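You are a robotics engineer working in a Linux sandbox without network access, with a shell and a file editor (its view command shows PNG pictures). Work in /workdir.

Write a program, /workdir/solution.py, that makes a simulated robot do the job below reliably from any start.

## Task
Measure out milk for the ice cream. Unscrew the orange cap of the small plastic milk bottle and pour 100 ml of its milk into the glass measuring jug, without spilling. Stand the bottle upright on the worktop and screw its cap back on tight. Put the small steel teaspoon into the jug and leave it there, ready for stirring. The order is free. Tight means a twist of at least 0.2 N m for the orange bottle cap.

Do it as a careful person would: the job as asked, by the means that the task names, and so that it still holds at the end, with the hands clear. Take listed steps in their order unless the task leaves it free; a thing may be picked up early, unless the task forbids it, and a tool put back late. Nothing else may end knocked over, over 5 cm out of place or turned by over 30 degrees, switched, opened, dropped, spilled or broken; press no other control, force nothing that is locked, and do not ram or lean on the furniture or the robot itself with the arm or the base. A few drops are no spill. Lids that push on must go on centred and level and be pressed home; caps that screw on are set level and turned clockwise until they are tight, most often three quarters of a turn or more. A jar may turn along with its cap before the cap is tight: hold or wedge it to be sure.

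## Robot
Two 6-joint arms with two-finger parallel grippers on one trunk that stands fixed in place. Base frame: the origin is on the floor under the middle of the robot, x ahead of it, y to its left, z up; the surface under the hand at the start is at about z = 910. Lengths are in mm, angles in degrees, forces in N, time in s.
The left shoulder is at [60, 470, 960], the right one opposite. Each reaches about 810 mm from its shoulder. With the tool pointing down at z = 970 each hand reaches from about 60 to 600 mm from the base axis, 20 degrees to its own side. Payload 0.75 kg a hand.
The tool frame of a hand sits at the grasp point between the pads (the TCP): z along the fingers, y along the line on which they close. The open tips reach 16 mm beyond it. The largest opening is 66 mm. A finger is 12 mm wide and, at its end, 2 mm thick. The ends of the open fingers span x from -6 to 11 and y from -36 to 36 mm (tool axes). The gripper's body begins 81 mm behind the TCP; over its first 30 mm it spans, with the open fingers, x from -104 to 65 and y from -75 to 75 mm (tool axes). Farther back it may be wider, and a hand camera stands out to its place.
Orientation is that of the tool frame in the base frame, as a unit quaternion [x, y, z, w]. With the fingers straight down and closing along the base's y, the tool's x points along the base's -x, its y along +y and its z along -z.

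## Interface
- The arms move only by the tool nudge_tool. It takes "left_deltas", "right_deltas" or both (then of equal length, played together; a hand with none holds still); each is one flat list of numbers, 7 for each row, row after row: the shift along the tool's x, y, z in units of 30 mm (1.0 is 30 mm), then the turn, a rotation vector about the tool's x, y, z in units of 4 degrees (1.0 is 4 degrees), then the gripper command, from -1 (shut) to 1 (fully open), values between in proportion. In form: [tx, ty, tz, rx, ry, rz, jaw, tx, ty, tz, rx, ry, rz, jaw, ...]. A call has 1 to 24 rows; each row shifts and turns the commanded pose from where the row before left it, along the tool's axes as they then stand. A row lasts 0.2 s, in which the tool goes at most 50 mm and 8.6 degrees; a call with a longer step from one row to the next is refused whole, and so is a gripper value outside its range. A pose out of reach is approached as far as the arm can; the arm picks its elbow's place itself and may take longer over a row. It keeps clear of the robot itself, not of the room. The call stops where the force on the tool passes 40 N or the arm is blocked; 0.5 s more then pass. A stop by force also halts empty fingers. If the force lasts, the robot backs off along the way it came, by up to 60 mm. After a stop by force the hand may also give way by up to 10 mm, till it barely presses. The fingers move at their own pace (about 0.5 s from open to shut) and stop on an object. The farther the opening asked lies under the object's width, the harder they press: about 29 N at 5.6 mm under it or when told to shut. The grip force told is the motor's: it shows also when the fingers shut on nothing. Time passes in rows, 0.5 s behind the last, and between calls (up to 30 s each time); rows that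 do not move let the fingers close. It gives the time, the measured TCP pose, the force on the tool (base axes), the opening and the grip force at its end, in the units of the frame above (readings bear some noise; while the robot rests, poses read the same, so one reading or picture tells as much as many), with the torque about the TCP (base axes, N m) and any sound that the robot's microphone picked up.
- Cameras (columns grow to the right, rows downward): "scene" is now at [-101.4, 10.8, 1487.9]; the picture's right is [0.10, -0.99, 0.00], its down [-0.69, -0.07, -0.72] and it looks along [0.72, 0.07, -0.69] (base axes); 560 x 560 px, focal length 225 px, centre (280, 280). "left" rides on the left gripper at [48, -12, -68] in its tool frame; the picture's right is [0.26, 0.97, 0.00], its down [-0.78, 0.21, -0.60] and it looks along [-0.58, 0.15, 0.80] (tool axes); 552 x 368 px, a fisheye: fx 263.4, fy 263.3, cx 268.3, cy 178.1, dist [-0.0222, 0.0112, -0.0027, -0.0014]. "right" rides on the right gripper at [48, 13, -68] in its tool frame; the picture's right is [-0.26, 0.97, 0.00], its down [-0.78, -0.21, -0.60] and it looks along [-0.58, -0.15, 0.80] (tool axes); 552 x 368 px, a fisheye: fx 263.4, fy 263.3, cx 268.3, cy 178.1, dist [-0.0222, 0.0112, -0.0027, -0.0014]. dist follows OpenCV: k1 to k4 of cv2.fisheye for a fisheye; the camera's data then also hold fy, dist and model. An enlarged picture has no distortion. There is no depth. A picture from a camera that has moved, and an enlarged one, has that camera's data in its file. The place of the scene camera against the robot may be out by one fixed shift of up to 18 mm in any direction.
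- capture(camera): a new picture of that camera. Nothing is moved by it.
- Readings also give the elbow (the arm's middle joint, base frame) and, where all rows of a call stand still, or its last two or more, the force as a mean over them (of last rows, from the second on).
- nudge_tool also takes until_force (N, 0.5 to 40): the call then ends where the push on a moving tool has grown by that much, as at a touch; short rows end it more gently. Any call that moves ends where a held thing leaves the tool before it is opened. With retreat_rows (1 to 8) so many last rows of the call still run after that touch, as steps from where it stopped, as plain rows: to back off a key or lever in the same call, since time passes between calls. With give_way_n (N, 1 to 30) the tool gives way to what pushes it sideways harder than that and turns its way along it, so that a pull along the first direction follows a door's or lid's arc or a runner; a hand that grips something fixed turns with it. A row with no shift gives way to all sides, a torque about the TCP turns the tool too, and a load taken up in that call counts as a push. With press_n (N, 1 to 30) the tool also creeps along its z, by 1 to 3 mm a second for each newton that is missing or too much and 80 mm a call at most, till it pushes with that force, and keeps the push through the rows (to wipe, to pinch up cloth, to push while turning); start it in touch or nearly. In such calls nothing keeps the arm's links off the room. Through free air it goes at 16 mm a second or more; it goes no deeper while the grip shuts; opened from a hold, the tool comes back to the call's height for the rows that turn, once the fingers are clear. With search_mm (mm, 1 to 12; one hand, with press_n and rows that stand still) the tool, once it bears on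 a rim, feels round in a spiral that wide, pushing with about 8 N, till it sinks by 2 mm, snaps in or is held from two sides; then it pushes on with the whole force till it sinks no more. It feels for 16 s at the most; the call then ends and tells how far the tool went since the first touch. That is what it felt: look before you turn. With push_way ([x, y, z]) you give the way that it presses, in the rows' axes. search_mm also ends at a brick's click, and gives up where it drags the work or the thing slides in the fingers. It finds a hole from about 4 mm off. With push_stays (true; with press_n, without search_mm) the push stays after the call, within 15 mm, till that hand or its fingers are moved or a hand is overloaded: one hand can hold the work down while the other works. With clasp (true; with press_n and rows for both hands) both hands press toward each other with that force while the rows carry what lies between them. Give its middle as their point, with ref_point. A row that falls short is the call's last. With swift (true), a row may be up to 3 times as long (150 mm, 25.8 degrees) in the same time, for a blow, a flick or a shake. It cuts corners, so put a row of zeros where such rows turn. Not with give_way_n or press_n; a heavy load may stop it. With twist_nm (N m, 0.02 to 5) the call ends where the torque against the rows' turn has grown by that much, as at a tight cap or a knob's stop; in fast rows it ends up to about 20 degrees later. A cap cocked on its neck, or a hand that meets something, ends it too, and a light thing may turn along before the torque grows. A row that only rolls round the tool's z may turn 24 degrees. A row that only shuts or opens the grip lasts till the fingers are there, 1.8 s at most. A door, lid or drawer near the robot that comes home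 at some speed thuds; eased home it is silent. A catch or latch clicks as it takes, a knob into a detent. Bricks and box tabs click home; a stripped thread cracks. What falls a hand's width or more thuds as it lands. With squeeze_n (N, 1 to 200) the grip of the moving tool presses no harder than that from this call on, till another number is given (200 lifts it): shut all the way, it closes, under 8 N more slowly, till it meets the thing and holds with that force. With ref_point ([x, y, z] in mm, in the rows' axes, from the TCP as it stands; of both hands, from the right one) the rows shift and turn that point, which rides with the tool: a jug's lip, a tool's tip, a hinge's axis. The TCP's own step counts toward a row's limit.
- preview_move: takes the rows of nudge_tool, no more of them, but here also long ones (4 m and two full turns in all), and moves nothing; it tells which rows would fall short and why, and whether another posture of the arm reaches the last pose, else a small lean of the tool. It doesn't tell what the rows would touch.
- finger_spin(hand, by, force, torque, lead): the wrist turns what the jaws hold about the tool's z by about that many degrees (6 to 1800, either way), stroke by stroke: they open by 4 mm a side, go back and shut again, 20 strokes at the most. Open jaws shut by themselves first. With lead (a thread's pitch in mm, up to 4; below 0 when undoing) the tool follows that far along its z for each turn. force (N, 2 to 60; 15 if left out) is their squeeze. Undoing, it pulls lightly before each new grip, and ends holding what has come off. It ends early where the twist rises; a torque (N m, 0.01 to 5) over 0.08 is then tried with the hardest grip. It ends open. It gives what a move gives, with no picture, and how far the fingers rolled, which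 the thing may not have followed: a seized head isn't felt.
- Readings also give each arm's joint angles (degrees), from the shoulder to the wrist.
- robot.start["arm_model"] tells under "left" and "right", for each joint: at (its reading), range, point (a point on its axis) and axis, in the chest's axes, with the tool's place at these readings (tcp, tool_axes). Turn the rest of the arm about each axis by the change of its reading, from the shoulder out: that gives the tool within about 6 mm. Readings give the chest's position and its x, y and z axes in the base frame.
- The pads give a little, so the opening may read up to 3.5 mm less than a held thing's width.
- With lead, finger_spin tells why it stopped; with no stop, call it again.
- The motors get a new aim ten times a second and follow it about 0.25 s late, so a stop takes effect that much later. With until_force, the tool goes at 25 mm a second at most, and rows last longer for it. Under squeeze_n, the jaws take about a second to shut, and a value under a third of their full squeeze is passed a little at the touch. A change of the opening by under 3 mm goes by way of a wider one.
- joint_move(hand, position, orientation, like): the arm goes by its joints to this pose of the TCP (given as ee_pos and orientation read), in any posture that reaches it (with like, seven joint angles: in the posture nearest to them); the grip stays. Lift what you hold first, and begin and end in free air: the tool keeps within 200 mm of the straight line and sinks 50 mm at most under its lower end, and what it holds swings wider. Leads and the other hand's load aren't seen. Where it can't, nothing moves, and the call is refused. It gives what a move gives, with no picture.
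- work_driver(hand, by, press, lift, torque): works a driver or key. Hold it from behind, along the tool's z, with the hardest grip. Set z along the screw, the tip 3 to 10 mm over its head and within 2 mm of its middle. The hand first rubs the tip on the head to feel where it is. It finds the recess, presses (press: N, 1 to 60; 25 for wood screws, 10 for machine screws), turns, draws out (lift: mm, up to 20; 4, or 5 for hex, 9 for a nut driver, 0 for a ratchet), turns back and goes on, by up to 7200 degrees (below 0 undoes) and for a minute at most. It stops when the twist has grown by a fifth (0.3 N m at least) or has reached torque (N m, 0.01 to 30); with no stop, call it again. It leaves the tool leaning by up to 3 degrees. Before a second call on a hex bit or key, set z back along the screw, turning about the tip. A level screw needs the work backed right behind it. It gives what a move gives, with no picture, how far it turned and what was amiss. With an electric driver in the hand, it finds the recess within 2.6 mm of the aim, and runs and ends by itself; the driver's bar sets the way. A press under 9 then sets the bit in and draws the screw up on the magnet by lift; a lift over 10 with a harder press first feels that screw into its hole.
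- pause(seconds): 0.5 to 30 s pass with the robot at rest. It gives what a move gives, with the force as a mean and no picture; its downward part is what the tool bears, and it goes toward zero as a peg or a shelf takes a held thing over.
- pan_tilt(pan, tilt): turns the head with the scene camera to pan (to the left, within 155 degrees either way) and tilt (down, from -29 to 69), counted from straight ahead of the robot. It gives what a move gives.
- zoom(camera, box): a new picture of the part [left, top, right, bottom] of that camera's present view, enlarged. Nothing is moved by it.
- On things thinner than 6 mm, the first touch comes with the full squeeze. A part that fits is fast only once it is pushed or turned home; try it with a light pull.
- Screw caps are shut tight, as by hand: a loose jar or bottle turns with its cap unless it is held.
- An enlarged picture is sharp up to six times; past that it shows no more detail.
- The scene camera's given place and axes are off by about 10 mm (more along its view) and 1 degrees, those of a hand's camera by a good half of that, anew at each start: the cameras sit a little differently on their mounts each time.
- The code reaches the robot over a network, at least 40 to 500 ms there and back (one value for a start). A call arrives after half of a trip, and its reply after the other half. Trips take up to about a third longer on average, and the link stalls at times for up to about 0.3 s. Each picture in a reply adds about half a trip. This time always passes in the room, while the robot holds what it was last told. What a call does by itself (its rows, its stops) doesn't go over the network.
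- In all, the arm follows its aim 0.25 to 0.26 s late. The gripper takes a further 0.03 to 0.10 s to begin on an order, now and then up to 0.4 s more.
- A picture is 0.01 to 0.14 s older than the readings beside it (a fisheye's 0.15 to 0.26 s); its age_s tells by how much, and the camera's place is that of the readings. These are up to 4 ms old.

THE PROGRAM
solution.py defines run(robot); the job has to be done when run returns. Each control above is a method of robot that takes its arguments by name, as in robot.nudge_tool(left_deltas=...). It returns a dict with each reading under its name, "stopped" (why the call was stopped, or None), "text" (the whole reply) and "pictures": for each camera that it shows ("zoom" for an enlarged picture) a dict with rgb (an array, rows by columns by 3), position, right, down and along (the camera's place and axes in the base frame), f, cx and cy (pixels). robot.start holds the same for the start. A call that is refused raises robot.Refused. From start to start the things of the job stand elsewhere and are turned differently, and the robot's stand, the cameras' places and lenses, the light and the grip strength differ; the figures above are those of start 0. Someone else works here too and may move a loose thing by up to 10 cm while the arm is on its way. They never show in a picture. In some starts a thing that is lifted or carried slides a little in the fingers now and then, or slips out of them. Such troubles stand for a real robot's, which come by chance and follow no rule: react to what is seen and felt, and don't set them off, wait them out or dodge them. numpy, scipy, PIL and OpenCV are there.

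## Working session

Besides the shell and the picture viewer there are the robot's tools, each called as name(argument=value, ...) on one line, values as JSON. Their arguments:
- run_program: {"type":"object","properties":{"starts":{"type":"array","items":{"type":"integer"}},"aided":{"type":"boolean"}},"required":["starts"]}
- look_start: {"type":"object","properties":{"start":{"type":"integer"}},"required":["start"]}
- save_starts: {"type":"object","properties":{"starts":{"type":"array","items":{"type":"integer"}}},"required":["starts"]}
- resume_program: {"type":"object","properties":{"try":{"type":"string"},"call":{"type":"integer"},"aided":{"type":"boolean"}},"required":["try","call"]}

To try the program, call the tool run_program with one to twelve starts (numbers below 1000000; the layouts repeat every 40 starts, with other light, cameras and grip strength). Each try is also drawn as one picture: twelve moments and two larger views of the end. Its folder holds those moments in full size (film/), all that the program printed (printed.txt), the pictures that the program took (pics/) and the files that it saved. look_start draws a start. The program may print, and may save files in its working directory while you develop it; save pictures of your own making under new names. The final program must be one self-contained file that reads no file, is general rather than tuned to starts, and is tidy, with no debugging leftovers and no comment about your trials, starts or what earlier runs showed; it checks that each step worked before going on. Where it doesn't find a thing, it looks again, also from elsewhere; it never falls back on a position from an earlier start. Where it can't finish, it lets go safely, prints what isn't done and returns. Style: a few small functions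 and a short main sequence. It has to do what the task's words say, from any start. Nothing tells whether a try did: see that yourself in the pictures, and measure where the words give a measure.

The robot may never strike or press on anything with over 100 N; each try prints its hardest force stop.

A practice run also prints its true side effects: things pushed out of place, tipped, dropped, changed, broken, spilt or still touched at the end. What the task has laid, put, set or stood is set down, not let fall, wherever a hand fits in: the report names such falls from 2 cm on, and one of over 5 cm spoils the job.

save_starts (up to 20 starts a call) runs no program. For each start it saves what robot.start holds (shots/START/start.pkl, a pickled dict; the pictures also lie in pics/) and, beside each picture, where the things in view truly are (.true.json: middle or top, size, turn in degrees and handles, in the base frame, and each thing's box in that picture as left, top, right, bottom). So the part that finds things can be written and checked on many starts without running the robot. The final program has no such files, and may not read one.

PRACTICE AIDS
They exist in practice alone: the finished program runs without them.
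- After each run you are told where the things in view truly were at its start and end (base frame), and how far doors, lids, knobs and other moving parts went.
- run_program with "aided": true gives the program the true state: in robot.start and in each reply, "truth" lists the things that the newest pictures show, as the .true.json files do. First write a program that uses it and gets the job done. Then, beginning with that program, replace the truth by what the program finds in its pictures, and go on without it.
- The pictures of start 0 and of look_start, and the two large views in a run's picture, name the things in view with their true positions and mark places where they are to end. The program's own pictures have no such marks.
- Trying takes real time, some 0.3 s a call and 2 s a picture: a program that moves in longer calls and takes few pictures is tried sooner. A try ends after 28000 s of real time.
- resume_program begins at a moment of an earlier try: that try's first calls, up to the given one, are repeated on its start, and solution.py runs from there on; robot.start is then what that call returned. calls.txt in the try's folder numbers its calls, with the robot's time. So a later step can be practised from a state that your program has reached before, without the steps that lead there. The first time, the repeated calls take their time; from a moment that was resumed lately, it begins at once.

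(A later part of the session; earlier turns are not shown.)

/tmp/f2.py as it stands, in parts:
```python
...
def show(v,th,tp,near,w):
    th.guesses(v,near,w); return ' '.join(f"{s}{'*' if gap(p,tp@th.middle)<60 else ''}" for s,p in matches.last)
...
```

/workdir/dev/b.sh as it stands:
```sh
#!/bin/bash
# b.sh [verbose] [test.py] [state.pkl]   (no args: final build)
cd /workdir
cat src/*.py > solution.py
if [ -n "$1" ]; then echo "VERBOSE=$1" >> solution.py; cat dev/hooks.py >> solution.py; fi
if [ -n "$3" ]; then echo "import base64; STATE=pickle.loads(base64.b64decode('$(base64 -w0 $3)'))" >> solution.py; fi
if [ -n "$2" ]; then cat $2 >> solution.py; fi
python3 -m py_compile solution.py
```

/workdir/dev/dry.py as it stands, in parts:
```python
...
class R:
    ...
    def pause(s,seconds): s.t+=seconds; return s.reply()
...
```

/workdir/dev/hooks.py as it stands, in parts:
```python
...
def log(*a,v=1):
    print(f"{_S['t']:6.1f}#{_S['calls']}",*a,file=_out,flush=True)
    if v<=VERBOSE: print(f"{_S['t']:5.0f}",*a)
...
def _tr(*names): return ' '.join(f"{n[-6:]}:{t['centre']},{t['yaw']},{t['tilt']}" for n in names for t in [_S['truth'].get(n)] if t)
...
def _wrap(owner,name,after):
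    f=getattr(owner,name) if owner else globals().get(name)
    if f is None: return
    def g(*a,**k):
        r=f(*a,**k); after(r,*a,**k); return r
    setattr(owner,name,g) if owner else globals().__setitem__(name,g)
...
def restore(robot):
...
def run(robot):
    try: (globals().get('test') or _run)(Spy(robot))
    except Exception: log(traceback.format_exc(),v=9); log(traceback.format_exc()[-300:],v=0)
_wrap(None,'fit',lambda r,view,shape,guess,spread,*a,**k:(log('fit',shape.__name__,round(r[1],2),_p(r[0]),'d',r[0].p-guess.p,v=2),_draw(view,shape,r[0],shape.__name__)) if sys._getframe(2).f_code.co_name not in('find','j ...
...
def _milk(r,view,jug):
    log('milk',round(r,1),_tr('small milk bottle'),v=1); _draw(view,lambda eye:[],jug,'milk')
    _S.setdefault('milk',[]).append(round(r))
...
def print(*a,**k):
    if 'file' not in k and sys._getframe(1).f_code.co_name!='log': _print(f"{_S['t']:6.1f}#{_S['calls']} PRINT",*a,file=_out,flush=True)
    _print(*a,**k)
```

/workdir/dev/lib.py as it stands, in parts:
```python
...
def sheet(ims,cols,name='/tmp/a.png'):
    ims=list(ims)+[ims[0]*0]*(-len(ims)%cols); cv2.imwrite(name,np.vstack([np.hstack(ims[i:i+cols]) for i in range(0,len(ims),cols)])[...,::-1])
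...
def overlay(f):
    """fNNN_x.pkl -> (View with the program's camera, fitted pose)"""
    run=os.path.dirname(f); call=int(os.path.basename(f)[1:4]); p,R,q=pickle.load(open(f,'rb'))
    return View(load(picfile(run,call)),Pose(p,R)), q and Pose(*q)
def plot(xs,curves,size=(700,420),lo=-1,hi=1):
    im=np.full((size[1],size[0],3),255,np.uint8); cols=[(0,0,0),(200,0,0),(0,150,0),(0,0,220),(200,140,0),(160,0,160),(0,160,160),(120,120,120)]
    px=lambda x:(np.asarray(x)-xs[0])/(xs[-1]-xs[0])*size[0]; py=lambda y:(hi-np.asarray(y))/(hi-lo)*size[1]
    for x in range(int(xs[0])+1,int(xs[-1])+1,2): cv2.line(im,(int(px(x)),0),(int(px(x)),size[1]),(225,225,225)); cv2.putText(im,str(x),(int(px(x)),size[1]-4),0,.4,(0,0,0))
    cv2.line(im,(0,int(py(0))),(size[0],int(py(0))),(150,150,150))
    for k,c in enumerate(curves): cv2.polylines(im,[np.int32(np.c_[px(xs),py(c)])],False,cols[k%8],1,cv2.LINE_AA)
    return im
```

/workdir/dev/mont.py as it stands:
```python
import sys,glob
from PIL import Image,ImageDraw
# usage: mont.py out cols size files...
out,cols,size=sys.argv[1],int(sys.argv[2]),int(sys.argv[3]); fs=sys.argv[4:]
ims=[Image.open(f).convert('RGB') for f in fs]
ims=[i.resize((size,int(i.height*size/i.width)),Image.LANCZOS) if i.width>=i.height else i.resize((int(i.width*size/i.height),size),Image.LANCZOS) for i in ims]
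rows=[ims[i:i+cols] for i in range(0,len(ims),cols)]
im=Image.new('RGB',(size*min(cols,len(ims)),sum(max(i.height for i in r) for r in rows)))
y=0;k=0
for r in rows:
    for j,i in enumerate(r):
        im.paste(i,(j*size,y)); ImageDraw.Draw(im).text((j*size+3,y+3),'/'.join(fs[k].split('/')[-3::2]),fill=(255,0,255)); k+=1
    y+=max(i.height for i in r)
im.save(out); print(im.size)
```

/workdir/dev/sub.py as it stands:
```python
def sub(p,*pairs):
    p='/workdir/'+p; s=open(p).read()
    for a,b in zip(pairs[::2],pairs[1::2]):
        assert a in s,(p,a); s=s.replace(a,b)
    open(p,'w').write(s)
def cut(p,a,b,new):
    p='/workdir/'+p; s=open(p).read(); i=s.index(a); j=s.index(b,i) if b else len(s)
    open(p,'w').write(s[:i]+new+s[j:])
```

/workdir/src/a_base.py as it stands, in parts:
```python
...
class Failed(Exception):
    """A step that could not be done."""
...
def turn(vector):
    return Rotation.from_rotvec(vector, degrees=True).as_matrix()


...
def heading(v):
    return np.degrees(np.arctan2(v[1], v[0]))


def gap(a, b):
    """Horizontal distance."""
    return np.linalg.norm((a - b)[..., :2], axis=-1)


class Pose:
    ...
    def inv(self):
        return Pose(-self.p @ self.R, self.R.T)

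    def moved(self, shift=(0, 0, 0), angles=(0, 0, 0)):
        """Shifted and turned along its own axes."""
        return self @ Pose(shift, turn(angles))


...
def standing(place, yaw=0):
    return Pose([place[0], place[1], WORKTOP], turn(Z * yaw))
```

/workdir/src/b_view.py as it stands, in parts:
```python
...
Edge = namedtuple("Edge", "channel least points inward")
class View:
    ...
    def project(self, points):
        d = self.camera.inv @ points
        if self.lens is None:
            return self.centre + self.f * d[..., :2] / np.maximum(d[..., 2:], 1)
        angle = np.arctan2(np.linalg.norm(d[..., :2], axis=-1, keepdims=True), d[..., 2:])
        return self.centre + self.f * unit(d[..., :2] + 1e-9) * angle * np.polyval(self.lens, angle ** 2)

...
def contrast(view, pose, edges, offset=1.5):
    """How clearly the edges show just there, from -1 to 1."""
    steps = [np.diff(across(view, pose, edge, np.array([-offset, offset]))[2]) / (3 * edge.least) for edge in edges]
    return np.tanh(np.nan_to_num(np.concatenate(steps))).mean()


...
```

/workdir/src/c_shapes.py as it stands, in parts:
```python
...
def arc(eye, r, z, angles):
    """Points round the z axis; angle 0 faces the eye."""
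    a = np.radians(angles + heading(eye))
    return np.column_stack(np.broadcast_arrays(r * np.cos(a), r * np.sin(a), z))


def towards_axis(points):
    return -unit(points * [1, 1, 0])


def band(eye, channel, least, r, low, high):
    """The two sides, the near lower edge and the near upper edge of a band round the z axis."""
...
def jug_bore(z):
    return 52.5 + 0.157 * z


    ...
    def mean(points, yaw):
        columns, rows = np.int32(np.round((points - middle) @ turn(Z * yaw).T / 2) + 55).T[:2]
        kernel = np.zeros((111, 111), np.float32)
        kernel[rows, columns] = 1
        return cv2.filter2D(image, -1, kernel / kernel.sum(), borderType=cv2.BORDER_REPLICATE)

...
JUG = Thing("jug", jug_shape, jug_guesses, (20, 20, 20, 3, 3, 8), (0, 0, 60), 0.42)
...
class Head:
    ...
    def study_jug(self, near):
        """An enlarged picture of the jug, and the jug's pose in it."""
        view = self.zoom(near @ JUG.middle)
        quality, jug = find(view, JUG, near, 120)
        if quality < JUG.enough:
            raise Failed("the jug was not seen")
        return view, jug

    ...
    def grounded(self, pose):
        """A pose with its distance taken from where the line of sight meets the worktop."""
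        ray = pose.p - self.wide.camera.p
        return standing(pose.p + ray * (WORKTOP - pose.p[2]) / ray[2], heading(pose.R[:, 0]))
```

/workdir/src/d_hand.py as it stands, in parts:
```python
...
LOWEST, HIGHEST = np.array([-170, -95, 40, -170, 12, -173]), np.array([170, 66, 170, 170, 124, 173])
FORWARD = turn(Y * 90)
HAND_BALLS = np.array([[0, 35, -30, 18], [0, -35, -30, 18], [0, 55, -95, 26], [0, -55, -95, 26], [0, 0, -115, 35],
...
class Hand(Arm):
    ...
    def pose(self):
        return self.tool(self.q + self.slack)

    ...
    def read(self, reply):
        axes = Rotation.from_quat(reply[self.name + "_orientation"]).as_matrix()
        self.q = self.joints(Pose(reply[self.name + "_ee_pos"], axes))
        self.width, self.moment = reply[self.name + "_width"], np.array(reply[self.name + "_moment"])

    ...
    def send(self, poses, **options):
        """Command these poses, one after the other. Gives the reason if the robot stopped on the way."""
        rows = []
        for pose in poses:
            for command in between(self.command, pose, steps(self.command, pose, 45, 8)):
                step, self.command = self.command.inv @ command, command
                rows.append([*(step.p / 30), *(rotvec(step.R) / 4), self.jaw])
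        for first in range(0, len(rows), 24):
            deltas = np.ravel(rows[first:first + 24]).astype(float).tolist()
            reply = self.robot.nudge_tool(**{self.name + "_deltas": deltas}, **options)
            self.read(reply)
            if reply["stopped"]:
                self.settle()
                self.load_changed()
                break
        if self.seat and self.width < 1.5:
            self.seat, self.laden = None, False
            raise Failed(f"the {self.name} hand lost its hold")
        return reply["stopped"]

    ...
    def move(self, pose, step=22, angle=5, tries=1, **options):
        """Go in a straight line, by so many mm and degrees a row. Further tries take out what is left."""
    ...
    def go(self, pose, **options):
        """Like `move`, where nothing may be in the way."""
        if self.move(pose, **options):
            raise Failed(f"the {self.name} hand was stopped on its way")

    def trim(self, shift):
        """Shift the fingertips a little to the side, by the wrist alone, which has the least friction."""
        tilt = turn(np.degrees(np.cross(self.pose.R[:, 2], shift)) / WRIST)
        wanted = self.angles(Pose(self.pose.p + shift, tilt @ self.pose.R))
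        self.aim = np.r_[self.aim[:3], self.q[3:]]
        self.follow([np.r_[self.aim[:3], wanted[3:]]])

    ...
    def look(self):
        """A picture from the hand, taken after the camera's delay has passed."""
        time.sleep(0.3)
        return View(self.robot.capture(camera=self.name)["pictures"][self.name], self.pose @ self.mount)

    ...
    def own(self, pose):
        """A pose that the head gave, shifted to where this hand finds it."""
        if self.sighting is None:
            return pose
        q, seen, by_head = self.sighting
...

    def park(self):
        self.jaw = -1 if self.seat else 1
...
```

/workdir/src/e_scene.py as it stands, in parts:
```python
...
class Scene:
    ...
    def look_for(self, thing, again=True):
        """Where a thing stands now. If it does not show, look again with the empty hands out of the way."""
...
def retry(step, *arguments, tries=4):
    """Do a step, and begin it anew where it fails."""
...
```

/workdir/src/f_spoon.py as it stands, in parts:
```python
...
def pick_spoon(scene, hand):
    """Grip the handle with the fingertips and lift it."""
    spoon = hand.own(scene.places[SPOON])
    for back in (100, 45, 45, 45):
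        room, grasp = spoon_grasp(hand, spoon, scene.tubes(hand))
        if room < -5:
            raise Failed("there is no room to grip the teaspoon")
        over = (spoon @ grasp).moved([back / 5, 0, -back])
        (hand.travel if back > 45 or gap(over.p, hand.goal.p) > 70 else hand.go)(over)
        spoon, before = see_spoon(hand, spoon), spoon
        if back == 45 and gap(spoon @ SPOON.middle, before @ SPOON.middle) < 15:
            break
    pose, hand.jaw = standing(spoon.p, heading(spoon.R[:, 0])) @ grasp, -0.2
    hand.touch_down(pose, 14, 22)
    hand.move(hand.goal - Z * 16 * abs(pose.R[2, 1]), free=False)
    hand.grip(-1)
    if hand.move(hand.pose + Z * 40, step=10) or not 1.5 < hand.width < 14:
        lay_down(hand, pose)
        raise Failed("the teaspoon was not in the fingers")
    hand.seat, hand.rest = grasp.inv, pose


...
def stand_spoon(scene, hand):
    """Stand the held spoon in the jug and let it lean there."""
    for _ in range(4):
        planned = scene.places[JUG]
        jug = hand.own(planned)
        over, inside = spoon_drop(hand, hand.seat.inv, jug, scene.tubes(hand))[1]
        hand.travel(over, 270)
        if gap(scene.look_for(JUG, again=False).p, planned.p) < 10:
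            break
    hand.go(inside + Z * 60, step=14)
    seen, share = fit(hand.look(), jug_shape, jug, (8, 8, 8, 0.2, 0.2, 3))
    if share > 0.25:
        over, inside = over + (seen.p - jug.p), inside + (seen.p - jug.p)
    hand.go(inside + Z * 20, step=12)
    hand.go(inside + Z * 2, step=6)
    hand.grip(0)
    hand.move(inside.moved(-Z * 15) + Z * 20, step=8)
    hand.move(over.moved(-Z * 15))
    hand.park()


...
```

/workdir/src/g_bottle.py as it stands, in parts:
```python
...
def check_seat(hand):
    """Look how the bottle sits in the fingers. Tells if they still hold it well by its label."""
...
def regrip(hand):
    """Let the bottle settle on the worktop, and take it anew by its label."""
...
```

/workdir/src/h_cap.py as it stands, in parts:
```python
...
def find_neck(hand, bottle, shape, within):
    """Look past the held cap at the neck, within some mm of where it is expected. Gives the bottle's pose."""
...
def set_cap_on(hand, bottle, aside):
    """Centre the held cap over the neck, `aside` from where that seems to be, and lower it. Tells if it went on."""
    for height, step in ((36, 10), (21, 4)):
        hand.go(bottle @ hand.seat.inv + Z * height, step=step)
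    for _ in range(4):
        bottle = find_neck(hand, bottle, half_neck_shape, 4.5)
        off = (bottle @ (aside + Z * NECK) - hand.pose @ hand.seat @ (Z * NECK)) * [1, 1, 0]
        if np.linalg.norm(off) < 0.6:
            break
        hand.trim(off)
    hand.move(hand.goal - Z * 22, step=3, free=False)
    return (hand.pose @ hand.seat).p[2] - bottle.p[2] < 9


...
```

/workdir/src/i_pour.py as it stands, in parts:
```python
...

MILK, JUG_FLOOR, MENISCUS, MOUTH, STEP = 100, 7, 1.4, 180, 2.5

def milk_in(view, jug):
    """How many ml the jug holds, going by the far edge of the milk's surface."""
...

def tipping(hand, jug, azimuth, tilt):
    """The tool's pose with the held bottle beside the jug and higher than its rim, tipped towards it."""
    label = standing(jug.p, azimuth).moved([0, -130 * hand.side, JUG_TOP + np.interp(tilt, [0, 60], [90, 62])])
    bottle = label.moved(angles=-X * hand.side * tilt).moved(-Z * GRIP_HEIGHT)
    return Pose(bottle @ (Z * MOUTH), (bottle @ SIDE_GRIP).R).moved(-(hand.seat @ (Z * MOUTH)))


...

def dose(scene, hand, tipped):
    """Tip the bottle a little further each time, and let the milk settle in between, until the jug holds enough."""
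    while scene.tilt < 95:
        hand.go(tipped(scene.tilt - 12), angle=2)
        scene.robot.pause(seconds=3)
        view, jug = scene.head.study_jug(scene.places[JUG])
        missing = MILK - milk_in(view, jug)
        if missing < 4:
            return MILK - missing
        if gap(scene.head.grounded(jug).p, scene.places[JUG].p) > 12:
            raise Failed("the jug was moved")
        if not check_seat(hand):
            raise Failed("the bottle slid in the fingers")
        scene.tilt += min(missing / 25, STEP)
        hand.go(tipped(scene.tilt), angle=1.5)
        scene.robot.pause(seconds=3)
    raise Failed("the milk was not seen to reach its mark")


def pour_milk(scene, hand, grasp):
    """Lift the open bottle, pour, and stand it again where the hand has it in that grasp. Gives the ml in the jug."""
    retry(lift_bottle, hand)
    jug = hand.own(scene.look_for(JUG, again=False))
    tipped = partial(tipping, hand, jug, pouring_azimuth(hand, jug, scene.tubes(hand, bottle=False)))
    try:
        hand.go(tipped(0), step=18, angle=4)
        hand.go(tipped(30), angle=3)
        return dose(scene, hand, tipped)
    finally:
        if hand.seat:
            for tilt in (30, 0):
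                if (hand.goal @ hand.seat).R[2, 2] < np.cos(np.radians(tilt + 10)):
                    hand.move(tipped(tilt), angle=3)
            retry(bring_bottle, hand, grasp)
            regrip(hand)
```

```bash
cd /workdir && cat > /tmp/e.py <<'E'
exec(open('/workdir/dev/sub.py').read())
sub('src/d_hand.py','self.width < 1.5','self.width < EMPTY','FORWARD = turn(Y * 90)','FORWARD, EMPTY = turn(Y * 90), 0.6')
sub('src/f_spoon.py','1.5 < hand.width','EMPTY < hand.width')
sub('src/h_cap.py','''    for _ in range(4):
        bottle = find_neck(hand, bottle, half''','''    for _ in range(6):
        bottle = find_neck(hand, bottle, half''','< 0.6:','< 0.8:','hand.trim(off)','hand.trim(0.65 * off)')
cut('src/i_pour.py','def dose','def pour_milk','''def dose(scene, hand, pose):
    """Tip the bottle a little further each time, and let the milk settle in between, until the jug holds enough.

    Only the wrist rolls, away from the pose for FLOW degrees, as it repeats best.
    """
    def hold(tilt, angle):
        hand.go(pose.moved(angles=Z * hand.side * (FLOW - tilt)), angle=angle)
        scene.robot.pause(seconds=3)

    while scene.tilt < 95:
        hold(scene.tilt - 12, 2)
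        view, jug = scene.head.study_jug(scene.places[JUG])
        missing = MILK - milk_in(view, jug)
        if missing < 4:
            return MILK - missing
        if gap(scene.head.grounded(jug).p, scene.places[JUG].p) > 12:
            raise Failed("the jug was moved")
        if not check_seat(hand):
            raise Failed("the bottle slid in the fingers")
        scene.tilt += min((missing - 3) / 22, 2.5)
        hold(scene.tilt, 1.2)
    raise Failed("the milk was not seen to reach its mark")


''')
sub('src/i_pour.py','MOUTH, STEP = 100, 7, 1.4, 180, 2.5','MOUTH, FLOW = 100, 7, 1.4, 180, 75','dose(scene, hand, tipped)','dose(scene, hand, tipped(FLOW))')
E
python3 /tmp/e.py; cat > dev/u4.py <<'E'
def test(robot):
    scene=restore(robot)['scene']; h=max(scene.hands,key=lambda h:h.width)
    for k in scene.hands:
        if k is not h and abs(k.pose.p[1])<440: k.park()
    scene.head.wide.camera=scene.head.wide.camera
    for _ in range(2): log('level',milk_in(*scene.head.study_jug(scene.places[JUG])),v=0)
    retry(lift_bottle,h)
    jug=h.own(scene.places[JUG])+[-130,-h.side*-230,0]; az=heading(jug.p-h.shoulder)-h.side*25
    for t in (0,40,70,90,110,135,150):
        h.move(tipping(h,jug,az,t)+Z*20,angle=3)
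        if t>60: robot.pause(seconds=4)
    robot.pause(seconds=10); h.look(); log(_tr('small milk bottle'),v=0)
    log('level',milk_in(*scene.head.study_jug(scene.places[JUG])),v=0)
E
grep MARK runs/038_start{14,33}/log.txt; dev/b.sh 0 dev/u4.py runs/038_start14/m2.pkl; sed -n 211,215p runs/038_start14/calls.txt
```

```text
runs/038_start14/log.txt: 191.3#134 MARK m1 134
runs/038_start14/log.txt: 358.6#213 MARK m2 213
runs/038_start33/log.txt: 215.4#146 MARK m1 146
runs/038_start33/log.txt: 421.8#246 MARK m2 246
211 357.1 s nudge_tool
212 358.6 s nudge_tool
213 359.0 s capture
214 364.8 s nudge_tool
215 366.9 s nudge_tool
```

resume_program(try="038_start14", call=213, aided=true)

```text
start 14: the program ran to its end; ended at 414 s after 21 calls; force stops 0; side effects: small milk tipped; spilled 263 ml or g; small milk is still touched; small milk/cap is still touched; something was spilt; picture: runs/039_start14/film.png
truly, at the start (base frame, mm): small milk bottle middle [595.0, 10.0, 1000.0], turned -21.0 degrees; glass measuring jug middle [607.0, 180.0, 968.0], turned -107.0 degrees; quartz worktop top [630.0, 60.0, 910.0], turned -90.0 degrees; teaspoon middle [350.0, 84.0, 917.0], turned 91.0 degrees; steel pot middle [661.0, 566.0, 1000.0], turned -64.0 degrees; top right drawer unit drawer middle [472.0, -606.0, 779.0], slid to 0.0 (shut 0.0, open 475.0)
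truly, at the end (base frame, mm): small milk bottle middle [515.0, 37.0, 1087.0], turned -54.0 degrees; glass measuring jug middle [607.0, 180.0, 968.0], turned -106.0 degrees; teaspoon middle [604.0, 153.0, 958.0], turned 128.0 degrees; orange bottle cap middle [300.0, -471.0, 1152.0], turned 110.0 degrees; latex finger cot middle [766.0, 101.0, 916.0], turned -28.0 degrees; sealed sugar pouch middle [843.0, -103.0, 1033.0], turned -132.0 degrees; salep powder bag middle [922.0, 35.0, 918.0], turned -90.0 degrees; top right drawer unit drawer middle [472.0, -606.0, 779.0], slid to 0.0 (shut 0.0, open 475.0)
truly, parts that move: top right drawer unit drawer slides from 0 (shut) to 475 (open) mm: 0 at the start, 0 to 0 on the way, 0 at the end
  354 level 90.05082446045566
  354 level 89.09672758489425
  414 bottle:[515.0, 37.0, 1087.0],-54.0,151
  414 level 0.0
```

```bash
cd /workdir && ls runs/039_start14/*.jpg runs/039_start14/pics | tr '\n' ' '; python3 dev/mont.py /tmp/a.png 3 560 runs/038_start14/f196_milk.jpg $(ls runs/039_start14/f*_milk.jpg | sed -n '1p;3p'); dev/b.sh 0 dev/u4.py runs/038_start14/m1.pkl
```

```text
runs/039_start14/f001_jug.jpg runs/039_start14/f001_milk.jpg runs/039_start14/f002_jug.jpg runs/039_start14/f002_milk.jpg runs/039_start14/f004_held_bottle_shape.jpg runs/039_start14/f006_held_bottle_shape.jpg runs/039_start14/f021_jug.jpg runs/039_start14/f021_milk.jpg  runs/039_start14/pics: 252_left.json 252_left.png 253_zoom.json 253_zoom.png 254_zoom.json 254_zoom.png 257_left.json 257_left.png 259_left.json 259_left.png 275_left.json 275_left.png 276_zoom.json 276_zoom.png (1680, 560)
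```

View /tmp/a.png

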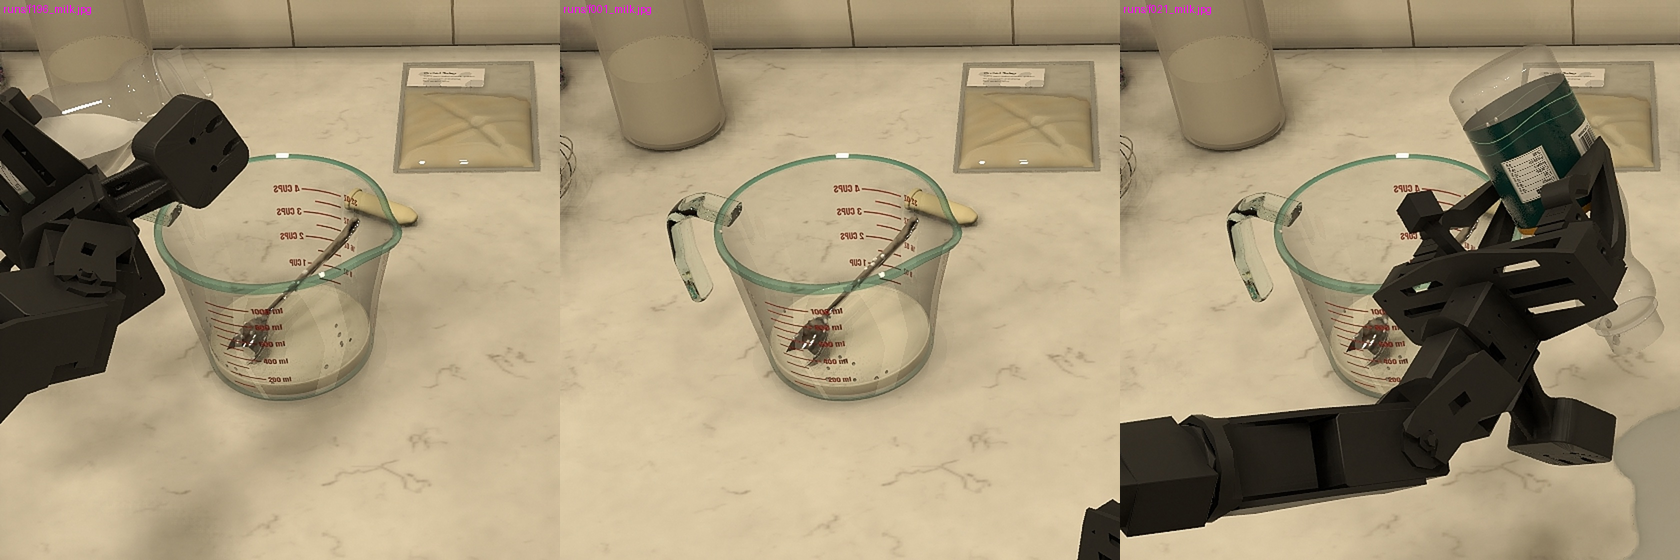

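resume_program(try="038_start14", call=134, aided=true)

```text
start 14: the program ran to its end; ended at 258 s after 24 calls; force stops 0; side effects: small milk tipped; spilled 335 ml or g; small milk is still touched; small milk/cap is still touched; something was spilt; picture: runs/040_start14/film.png
truly, at the start (base frame, mm): small milk bottle middle [595.0, 10.0, 1000.0], turned -21.0 degrees; glass measuring jug middle [607.0, 180.0, 968.0], turned -107.0 degrees; quartz worktop top [630.0, 60.0, 910.0], turned -90.0 degrees; teaspoon middle [350.0, 84.0, 917.0], turned 91.0 degrees; steel pot middle [661.0, 566.0, 1000.0], turned -64.0 degrees; top right drawer unit drawer middle [472.0, -606.0, 779.0], slid to 0.0 (shut 0.0, open 475.0)
truly, at the end (base frame, mm): small milk bottle middle [516.0, 38.0, 1088.0], turned -51.0 degrees; glass measuring jug middle [607.0, 180.0, 968.0], turned -106.0 degrees; teaspoon middle [604.0, 153.0, 958.0], turned 128.0 degrees; orange bottle cap middle [301.0, -471.0, 1151.0], turned 110.0 degrees; latex finger cot middle [766.0, 101.0, 916.0], turned -28.0 degrees; sealed sugar pouch middle [843.0, -103.0, 1033.0], turned -132.0 degrees; salep powder bag middle [922.0, 35.0, 918.0], turned -90.0 degrees; top right drawer unit drawer middle [472.0, -606.0, 779.0], slid to 0.0 (shut 0.0, open 475.0)
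truly, parts that move: top right drawer unit drawer slides from 0 (shut) to 475 (open) mm: 0 at the start, 0 to 0 on the way, 0 at the end
  197 level 0.0
  197 level 0.0
  257 bottle:[516.0, 38.0, 1088.0],-51.0,151
  257 level 0.0
```

```bash
cd /workdir
cat > dev/milk.py <<'E'
exec(open('/workdir/dev/lib.py').read())
def parts(v,jug,zs):
    eye=jug.inv@v.camera.p; out=[]
    for ang,dz,ch,least in ((np.linspace(105,255,60),3.2,'bright',.02),(np.linspace(-70,70,60),0,'bright',.03),(np.linspace(-70,70,60),3.2,'dark',.015)):
        out.append([contrast(v,jug,[Edge(ch,least,p:=arc(eye,jug_bore(z+dz),z+dz,ang),towards_axis(p))],1) for z in zs])
    return np.array(out)
vol=lambda l:np.pi*jug_bore((l+7)/2)**2*(l-7)/1000
if __name__=='__main__':
  zs=np.arange(5,30,.1); ims=[]
  for run in sys.argv[1:]:
    fs=sorted(glob.glob(run+'/f*_milk.pkl')); C=[]
    for f in fs[-6:]:
        v,jug=overlay(f); c=ndimage.gaussian_filter1d(parts(v,jug,zs),3,axis=1); tot=c.mean(0); C.append(tot)
        k=tot.argmax(); w=slice(max(k-15,0),k+16)
        print(f[5:-9],f"{vol(zs[k]):5.0f} ({tot[k]:.2f})",*[f"{vol(zs[w][x[w].argmax()]):5.0f} ({x[w].max():.2f})" for x in c], f"2nd {np.where(abs(zs-zs[k])>2,tot,0).max():.2f}")
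    ims.append(plot(zs,C,(500,300)))
  sheet(ims,3)
E
python3 dev/milk.py runs/038_start{1,14,33} runs/039_start14
```

```text
038_start1/f264   -18 (0.28)   -18 (0.01)   -18 (0.38)   -18 (0.45) 2nd 0.10
038_start1/f270     6 (0.38)     5 (0.95)     1 (1.00)    15 (-0.67) 2nd 0.11
038_start1/f276     9 (0.31)    23 (0.59)     1 (0.99)    12 (-0.54) 2nd 0.14
038_start1/f282    57 (0.25)    58 (0.84)    57 (0.55)    49 (-0.56) 2nd 0.24
038_start1/f288     8 (0.24)     6 (0.30)     4 (0.99)    15 (-0.55) 2nd 0.22
038_start1/f294    62 (0.23)    76 (0.63)    57 (0.56)    60 (-0.37) 2nd 0.21
038_start14/f166   -18 (0.20)   -18 (-0.07)   -18 (0.34)   -18 (0.32) 2nd 0.11
038_start14/f172   -18 (0.19)   -18 (0.03)   -13 (0.25)   -18 (0.30) 2nd 0.13
038_start14/f178    -6 (0.30)    -8 (0.76)    -0 (1.00)    -3 (-0.80) 2nd 0.07
038_start14/f184    54 (0.68)    53 (0.76)    51 (0.90)    54 (0.39) 2nd 0.05
038_start14/f190    67 (0.59)    67 (0.65)    64 (0.90)    68 (0.23) 2nd 0.09
038_start14/f196    80 (0.67)    79 (0.72)    76 (0.85)    81 (0.48) 2nd 0.05
038_start33/f203    25 (0.21)    35 (-0.14)    11 (1.00)    31 (0.03) 2nd 0.19
038_start33/f209    45 (0.68)    47 (0.79)    45 (0.70)    43 (0.58) 2nd 0.13
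038_start33/f215    56 (0.59)    58 (0.79)    43 (0.50)    55 (0.57) 2nd 0.12
038_start33/f221    65 (0.61)    67 (0.83)    69 (0.62)    63 (0.53) 2nd 0.13
038_start33/f227    76 (0.68)    77 (0.85)    80 (0.64)    76 (0.58) 2nd 0.12
038_start33/f233    88 (0.65)    90 (0.76)    93 (0.61)    87 (0.61) 2nd 0.13Traceback (most recent call last):
  File "/workdir/dev/milk.py", line 13, in <module>
    v,jug=overlay(f); c=ndimage.gaussian_filter1d(parts(v,jug,zs),3,axis=1); tot=c.mean(0); C.append(tot)
          ~~~~~~~^^^
  File "<string>", line 25, in overlay
  File "<string>", line 5, in load
AttributeError: 'NoneType' object has no attribute 'replace'
```

```bash
cd /workdir && cat > dev/mcrop.py <<'E'
exec(open('/workdir/dev/lib.py').read())
ims=[]
for f in sys.argv[1:]:
    v,jug=overlay(f); c=v.project(jug@(Z*14)); r=cv2.getRectSubPix(v.rgb,(210,160),tuple(map(float,c)))
    r=cv2.resize(r,(546,416),interpolation=cv2.INTER_CUBIC).astype(float); m=np.percentile(r,97); r=(np.clip((r/m-0.3)/0.75,0,1)*255).astype(np.uint8)
    cv2.putText(r,f[5:-9],(4,14),0,.5,(255,0,255)); ims.append(r)
sheet(ims,3)
E
python3 dev/mcrop.py runs/038_start1/f{270,276,282,288,294}_milk.pkl runs/038_start14/f196_milk.pkl runs/038_start33/f{203,209,233}_milk.pkl
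```

```text
(no output)
```

View /tmp/a.png

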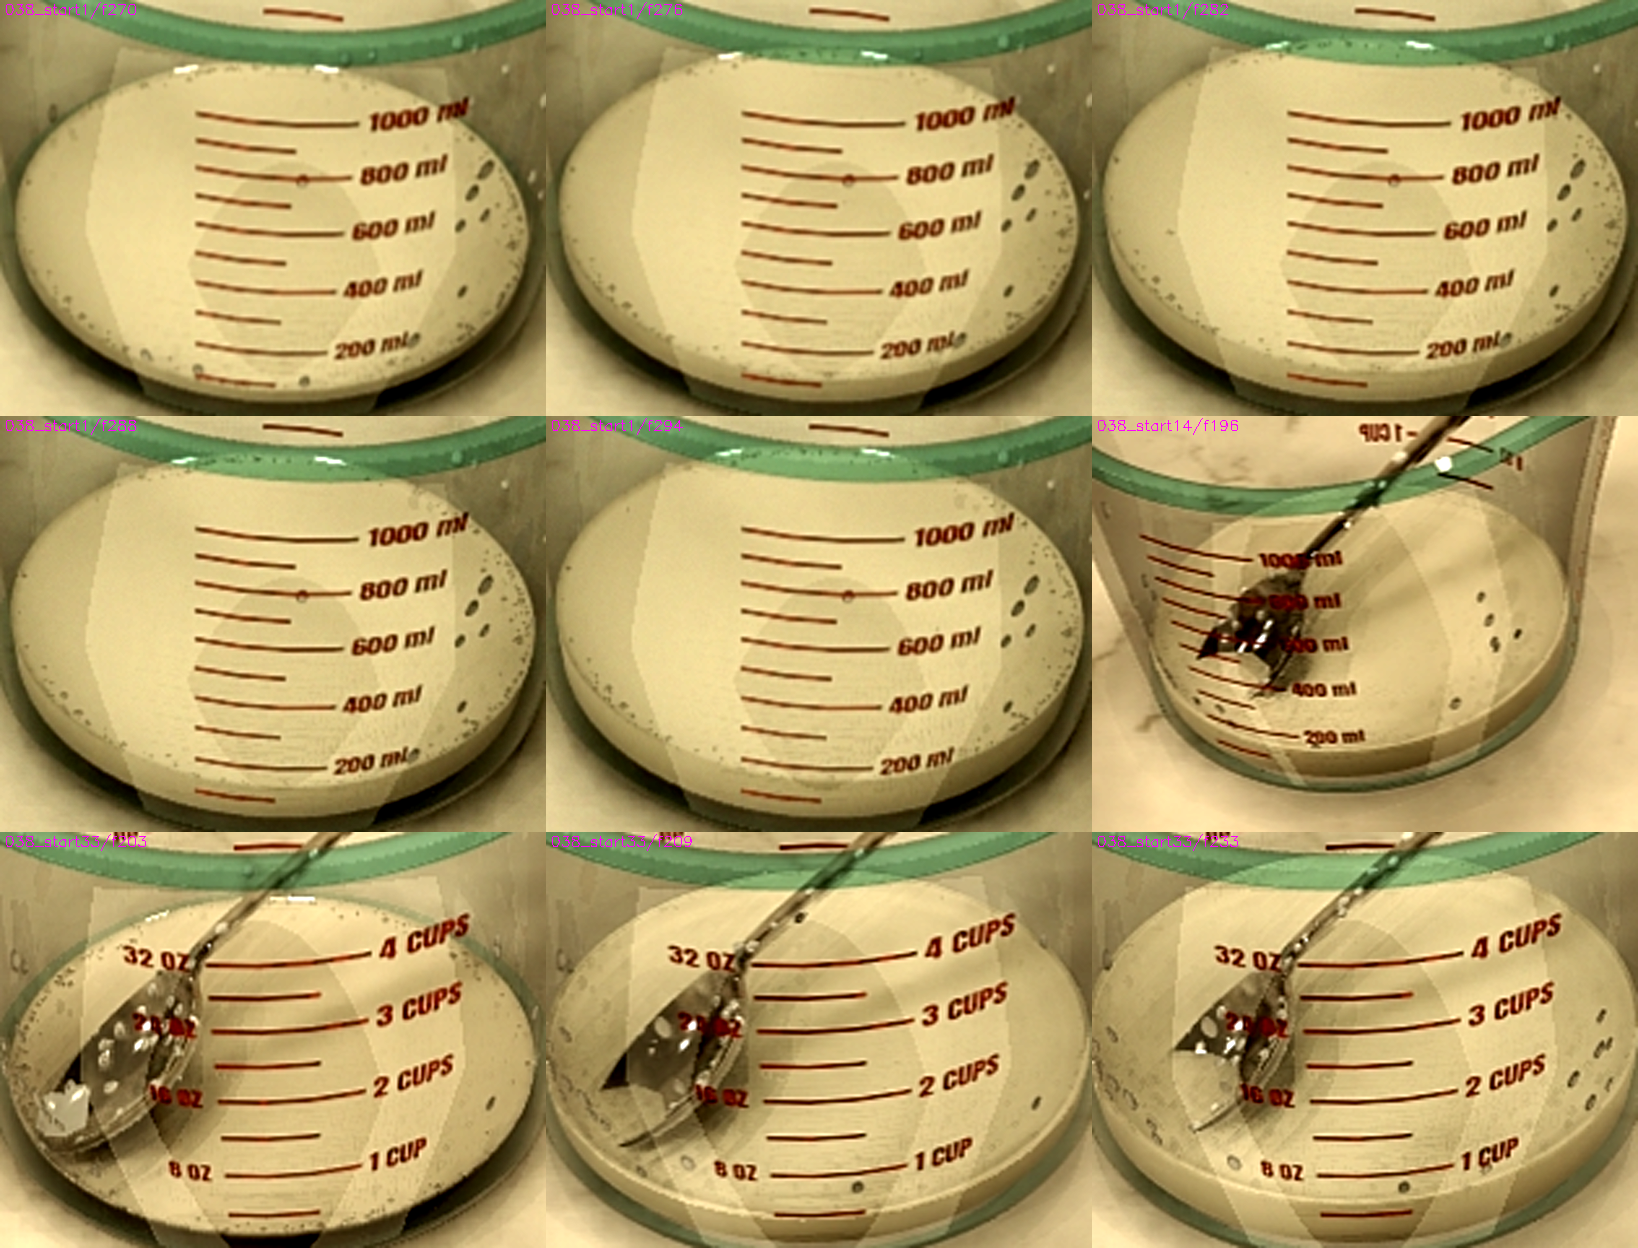

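```bash
cd /workdir && cat > /tmp/e.py <<'E'
exec(open('/workdir/dev/sub.py').read())
cut('src/i_pour.py','MILK, JUG_FLOOR','def tipping','''MILK, JUG_FLOOR, MOUTH, FLOW = 100, 7, 180, 75


def milk_in(view, jug):
    """How many ml the jug holds, going by the far edge of the milk; 0 if that does not show.

    The edge lies higher than the level, most of all where the milk climbs the glass as a bright band.
    """
    def clarity(channel, z, angles):
        edge = arc(jug.inv @ view.camera.p, jug_bore(z), z, angles)
        return contrast(view, jug, [Edge(channel, 0.02, edge, towards_axis(edge))], 1)

    heights = np.arange(JUG_FLOOR + 2, 40, 0.1)
    far = ndimage.gaussian_filter1d([clarity("bright", z, np.linspace(105, 255, 70)) for z in heights], 4)
    top = heights[far.argmax()]
    level = top - (3.2 if clarity("dark", top, np.linspace(-70, 70, 60)) > -0.1 else 1.4)
    depth = max(level - JUG_FLOOR, 0) if far.max() > 0.42 else 0
    return np.pi * jug_bore(JUG_FLOOR + depth / 2) ** 2 * depth / 1000


''')
cut('src/i_pour.py','    while scene.tilt','    raise Failed("the milk was not','''    volume = step = 0
    while scene.tilt < 95:
        hold(scene.tilt - 12, 2)
        view, jug = scene.head.study_jug(scene.places[JUG])
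        volume = milk_in(view, jug) or volume and volume + ML_PER_DEGREE * step
        if volume > MILK - 4:
            return
        if gap(scene.head.grounded(jug).p, scene.places[JUG].p) > 12:
            raise Failed("the jug was moved")
        if not check_seat(hand):
            raise Failed("the bottle slid in the fingers")
        step = min(0.6 * (MILK - 3 - volume) / ML_PER_DEGREE, 2.5)
        scene.tilt += step
        hold(scene.tilt, 1.2)
''')
sub('src/i_pour.py','MOUTH, FLOW = 100, 7, 180, 75','MOUTH, FLOW, ML_PER_DEGREE = 100, 7, 180, 75, 13','        return dose(','        dose(','''            regrip(hand)
''','''            regrip(hand)
    volume = milk_in(*scene.head.study_jug(scene.look_for(JUG, again=False)))
    if volume < MILK - 7:
        raise Failed(f"the jug shows only {volume:.0f} ml")
    return volume
''')
E
python3 /tmp/e.py; cat > dev/u5.py <<'E'
def screw_on(helper,bottle):
    scene=_S['scene']; robot=scene.robot; h=max(scene.hands,key=lambda h:h.width)
    robot.pause(seconds=20); log('level',milk_in(*scene.head.study_jug(scene.places[JUG])).round(1),v=0)
    retry(lift_bottle,h)
    jug=standing(h.pose.p+[60,h.side*60,0]); az=heading(jug.p-h.shoulder)-h.side*25
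    for t in (0,40,70,90,110,135,150):
        h.move(tipping(h,jug,az,t)+Z*20,angle=3)
        if t>60: robot.pause(seconds=4)
    robot.pause(seconds=10); log(_tr('small milk bottle'),v=0)
    raise SystemError
_wrap(None,'open_bottle',lambda r,scene,p,h:_S.update(scene=scene))
E
sed -i 's/    except Exception: log(traceback/    except SystemError: pass\n    except Exception: log(traceback/' dev/hooks.py
dev/b.sh && python3 dev/dry.py - "[0,1]" && dev/b.sh 0 dev/u5.py; python3 dev/mock.py 2>&1 | cut -c1-60 | awk '{print}' | head -40
```

```text
The jug holds 96 ml.
All done.
0 134 349 {'arms': '14@screw_on'} 
The jug holds 96 ml.
All done.
1 132 336 {'jug': '2@stand_spoon', 'arms': '14@screw_on'} 
0 J [628.  85.] B [ 647. -234.] l g 28 up1.00 d 11  | P l fe
1 J [588. -67.] B [ 538. -357.] l g 23 up0.99 d  3  | P r fe
2 J [680. 174.] B [490.  34.] l g 28 up1.00 d 11  | P l fetc
3 J [611. 133.] B [426. -93.] l g 18 up1.00 d 10  | P l fetc
4 J [581. 208.] B [535. -99.] l g 18 up0.99 d  3  | P l fetc
5 J [609. 163.] B [520. -85.] l g 18 up0.99 d  9  | P l fetc
6 J [613.  38.] B [ 414. -130.] l g 28 up1.00 d 11  | P l fe
7 J [621. 103.] B [ 611. -198.] l g 28 up1.00 d 10  | P l fe
8 J [657. 227.] B [522. -65.] l g 22 up1.00 d 11  | P l fetc
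9 J [610. 181.] B [504. -96.] l g 28 up1.00 d 11  | P l fetc
10 J [540. 115.] B [ 446. -112.] l g 28 up1.00 d 11  | P l f
11 J [584. 174.] B [544. -32.] l g 28 up1.00 d 11  | P l fet
12 J [627. 108.] B [478. -71.] l g 28 up1.00 d 11  | P l fet
13 J [607.  35.] B [ 490. -119.] l g 17 up0.96 d  7  | P l f
14 J [600. 157.] B [595.  10.] l g 28 up1.00 d 11  | P l fet
15 J [ 597. -142.] B [ 630. -294.] l g 15 up0.91 relay | P r
16 J [621. 127.] B [516. -76.] l g 28 up1.00 d 11  | P l fet
17 J [596. 101.] B [598. -88.] l g 28 up1.00 d 11  | P l fet
18 J [622. 137.] B [ 502. -117.] l g 28 up1.00 d 10  | P l f
19 J [587. 199.] B [413. -32.] l g 28 up1.00 d 11  | P l fet
20 J [553.  -5.] B [ 589. -282.] l g 28 up1.00 d 11  | P r f
21 J [650. 141.] B [ 485. -122.] l g 28 up1.00 d 11  | P l f
22 J [589. 237.] B [475. -77.] l g 10 up0.99 d 14  | P l fet
23 J [599. -70.] B [ 652. -304.] r g 28 up1.00 d 11  | P r f
24 J [503. 117.] B [ 620. -242.] l g 20 up1.00 d 10  | P l f
25 J [624.  40.] B [ 597. -138.] r g 26 up0.96 relay | P l f
26 J [604. -59.] B [ 414. -201.] l g 28 up1.00 relay | P r f
27 J [644. -58.] B [ 653. -325.] r g 28 up1.00 d  8  | P r f
28 J [606. -15.] B [ 600. -181.] r g 28 up1.00 d 10  | P r f
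29 J [588. 189.] B [533. -95.] l g 28 up1.00 d 11  | P l fet
30 J [623. -37.] B [ 608. -240.] l g 13 up1.00 relay | P r f
31 J [553.  52.] B [ 507. -126.] l g 28 up1.00 d 11  | P l f
32 J [607.  43.] B [ 593. -358.] r g 28 up1.00 relay | P l f
33 J [607.  53.] B [ 592. -264.] l g 11 up1.00 d 11  | P l f
34 J [559. -12.] B [ 447. -234.] l g 28 up1.00 d 11  | P r f
35 J [612. -33.] B [ 569. -198.] l g 24 up0.99 relay | P r f
36 J [587.  55.] B [ 503. -107.] l g 28 up1.00 d 11  | P l f
37 J [634.  76.] B [ 599. -287.] l g 17 up0.96 d  7  | P l f
38 J [556.  38.] B [ 581. -225.] l g 28 up1.00 d 11  | P l f
39 J [566. 125.] B [597. -42.] l g 16 up0.96 d  7  | P l fet
```

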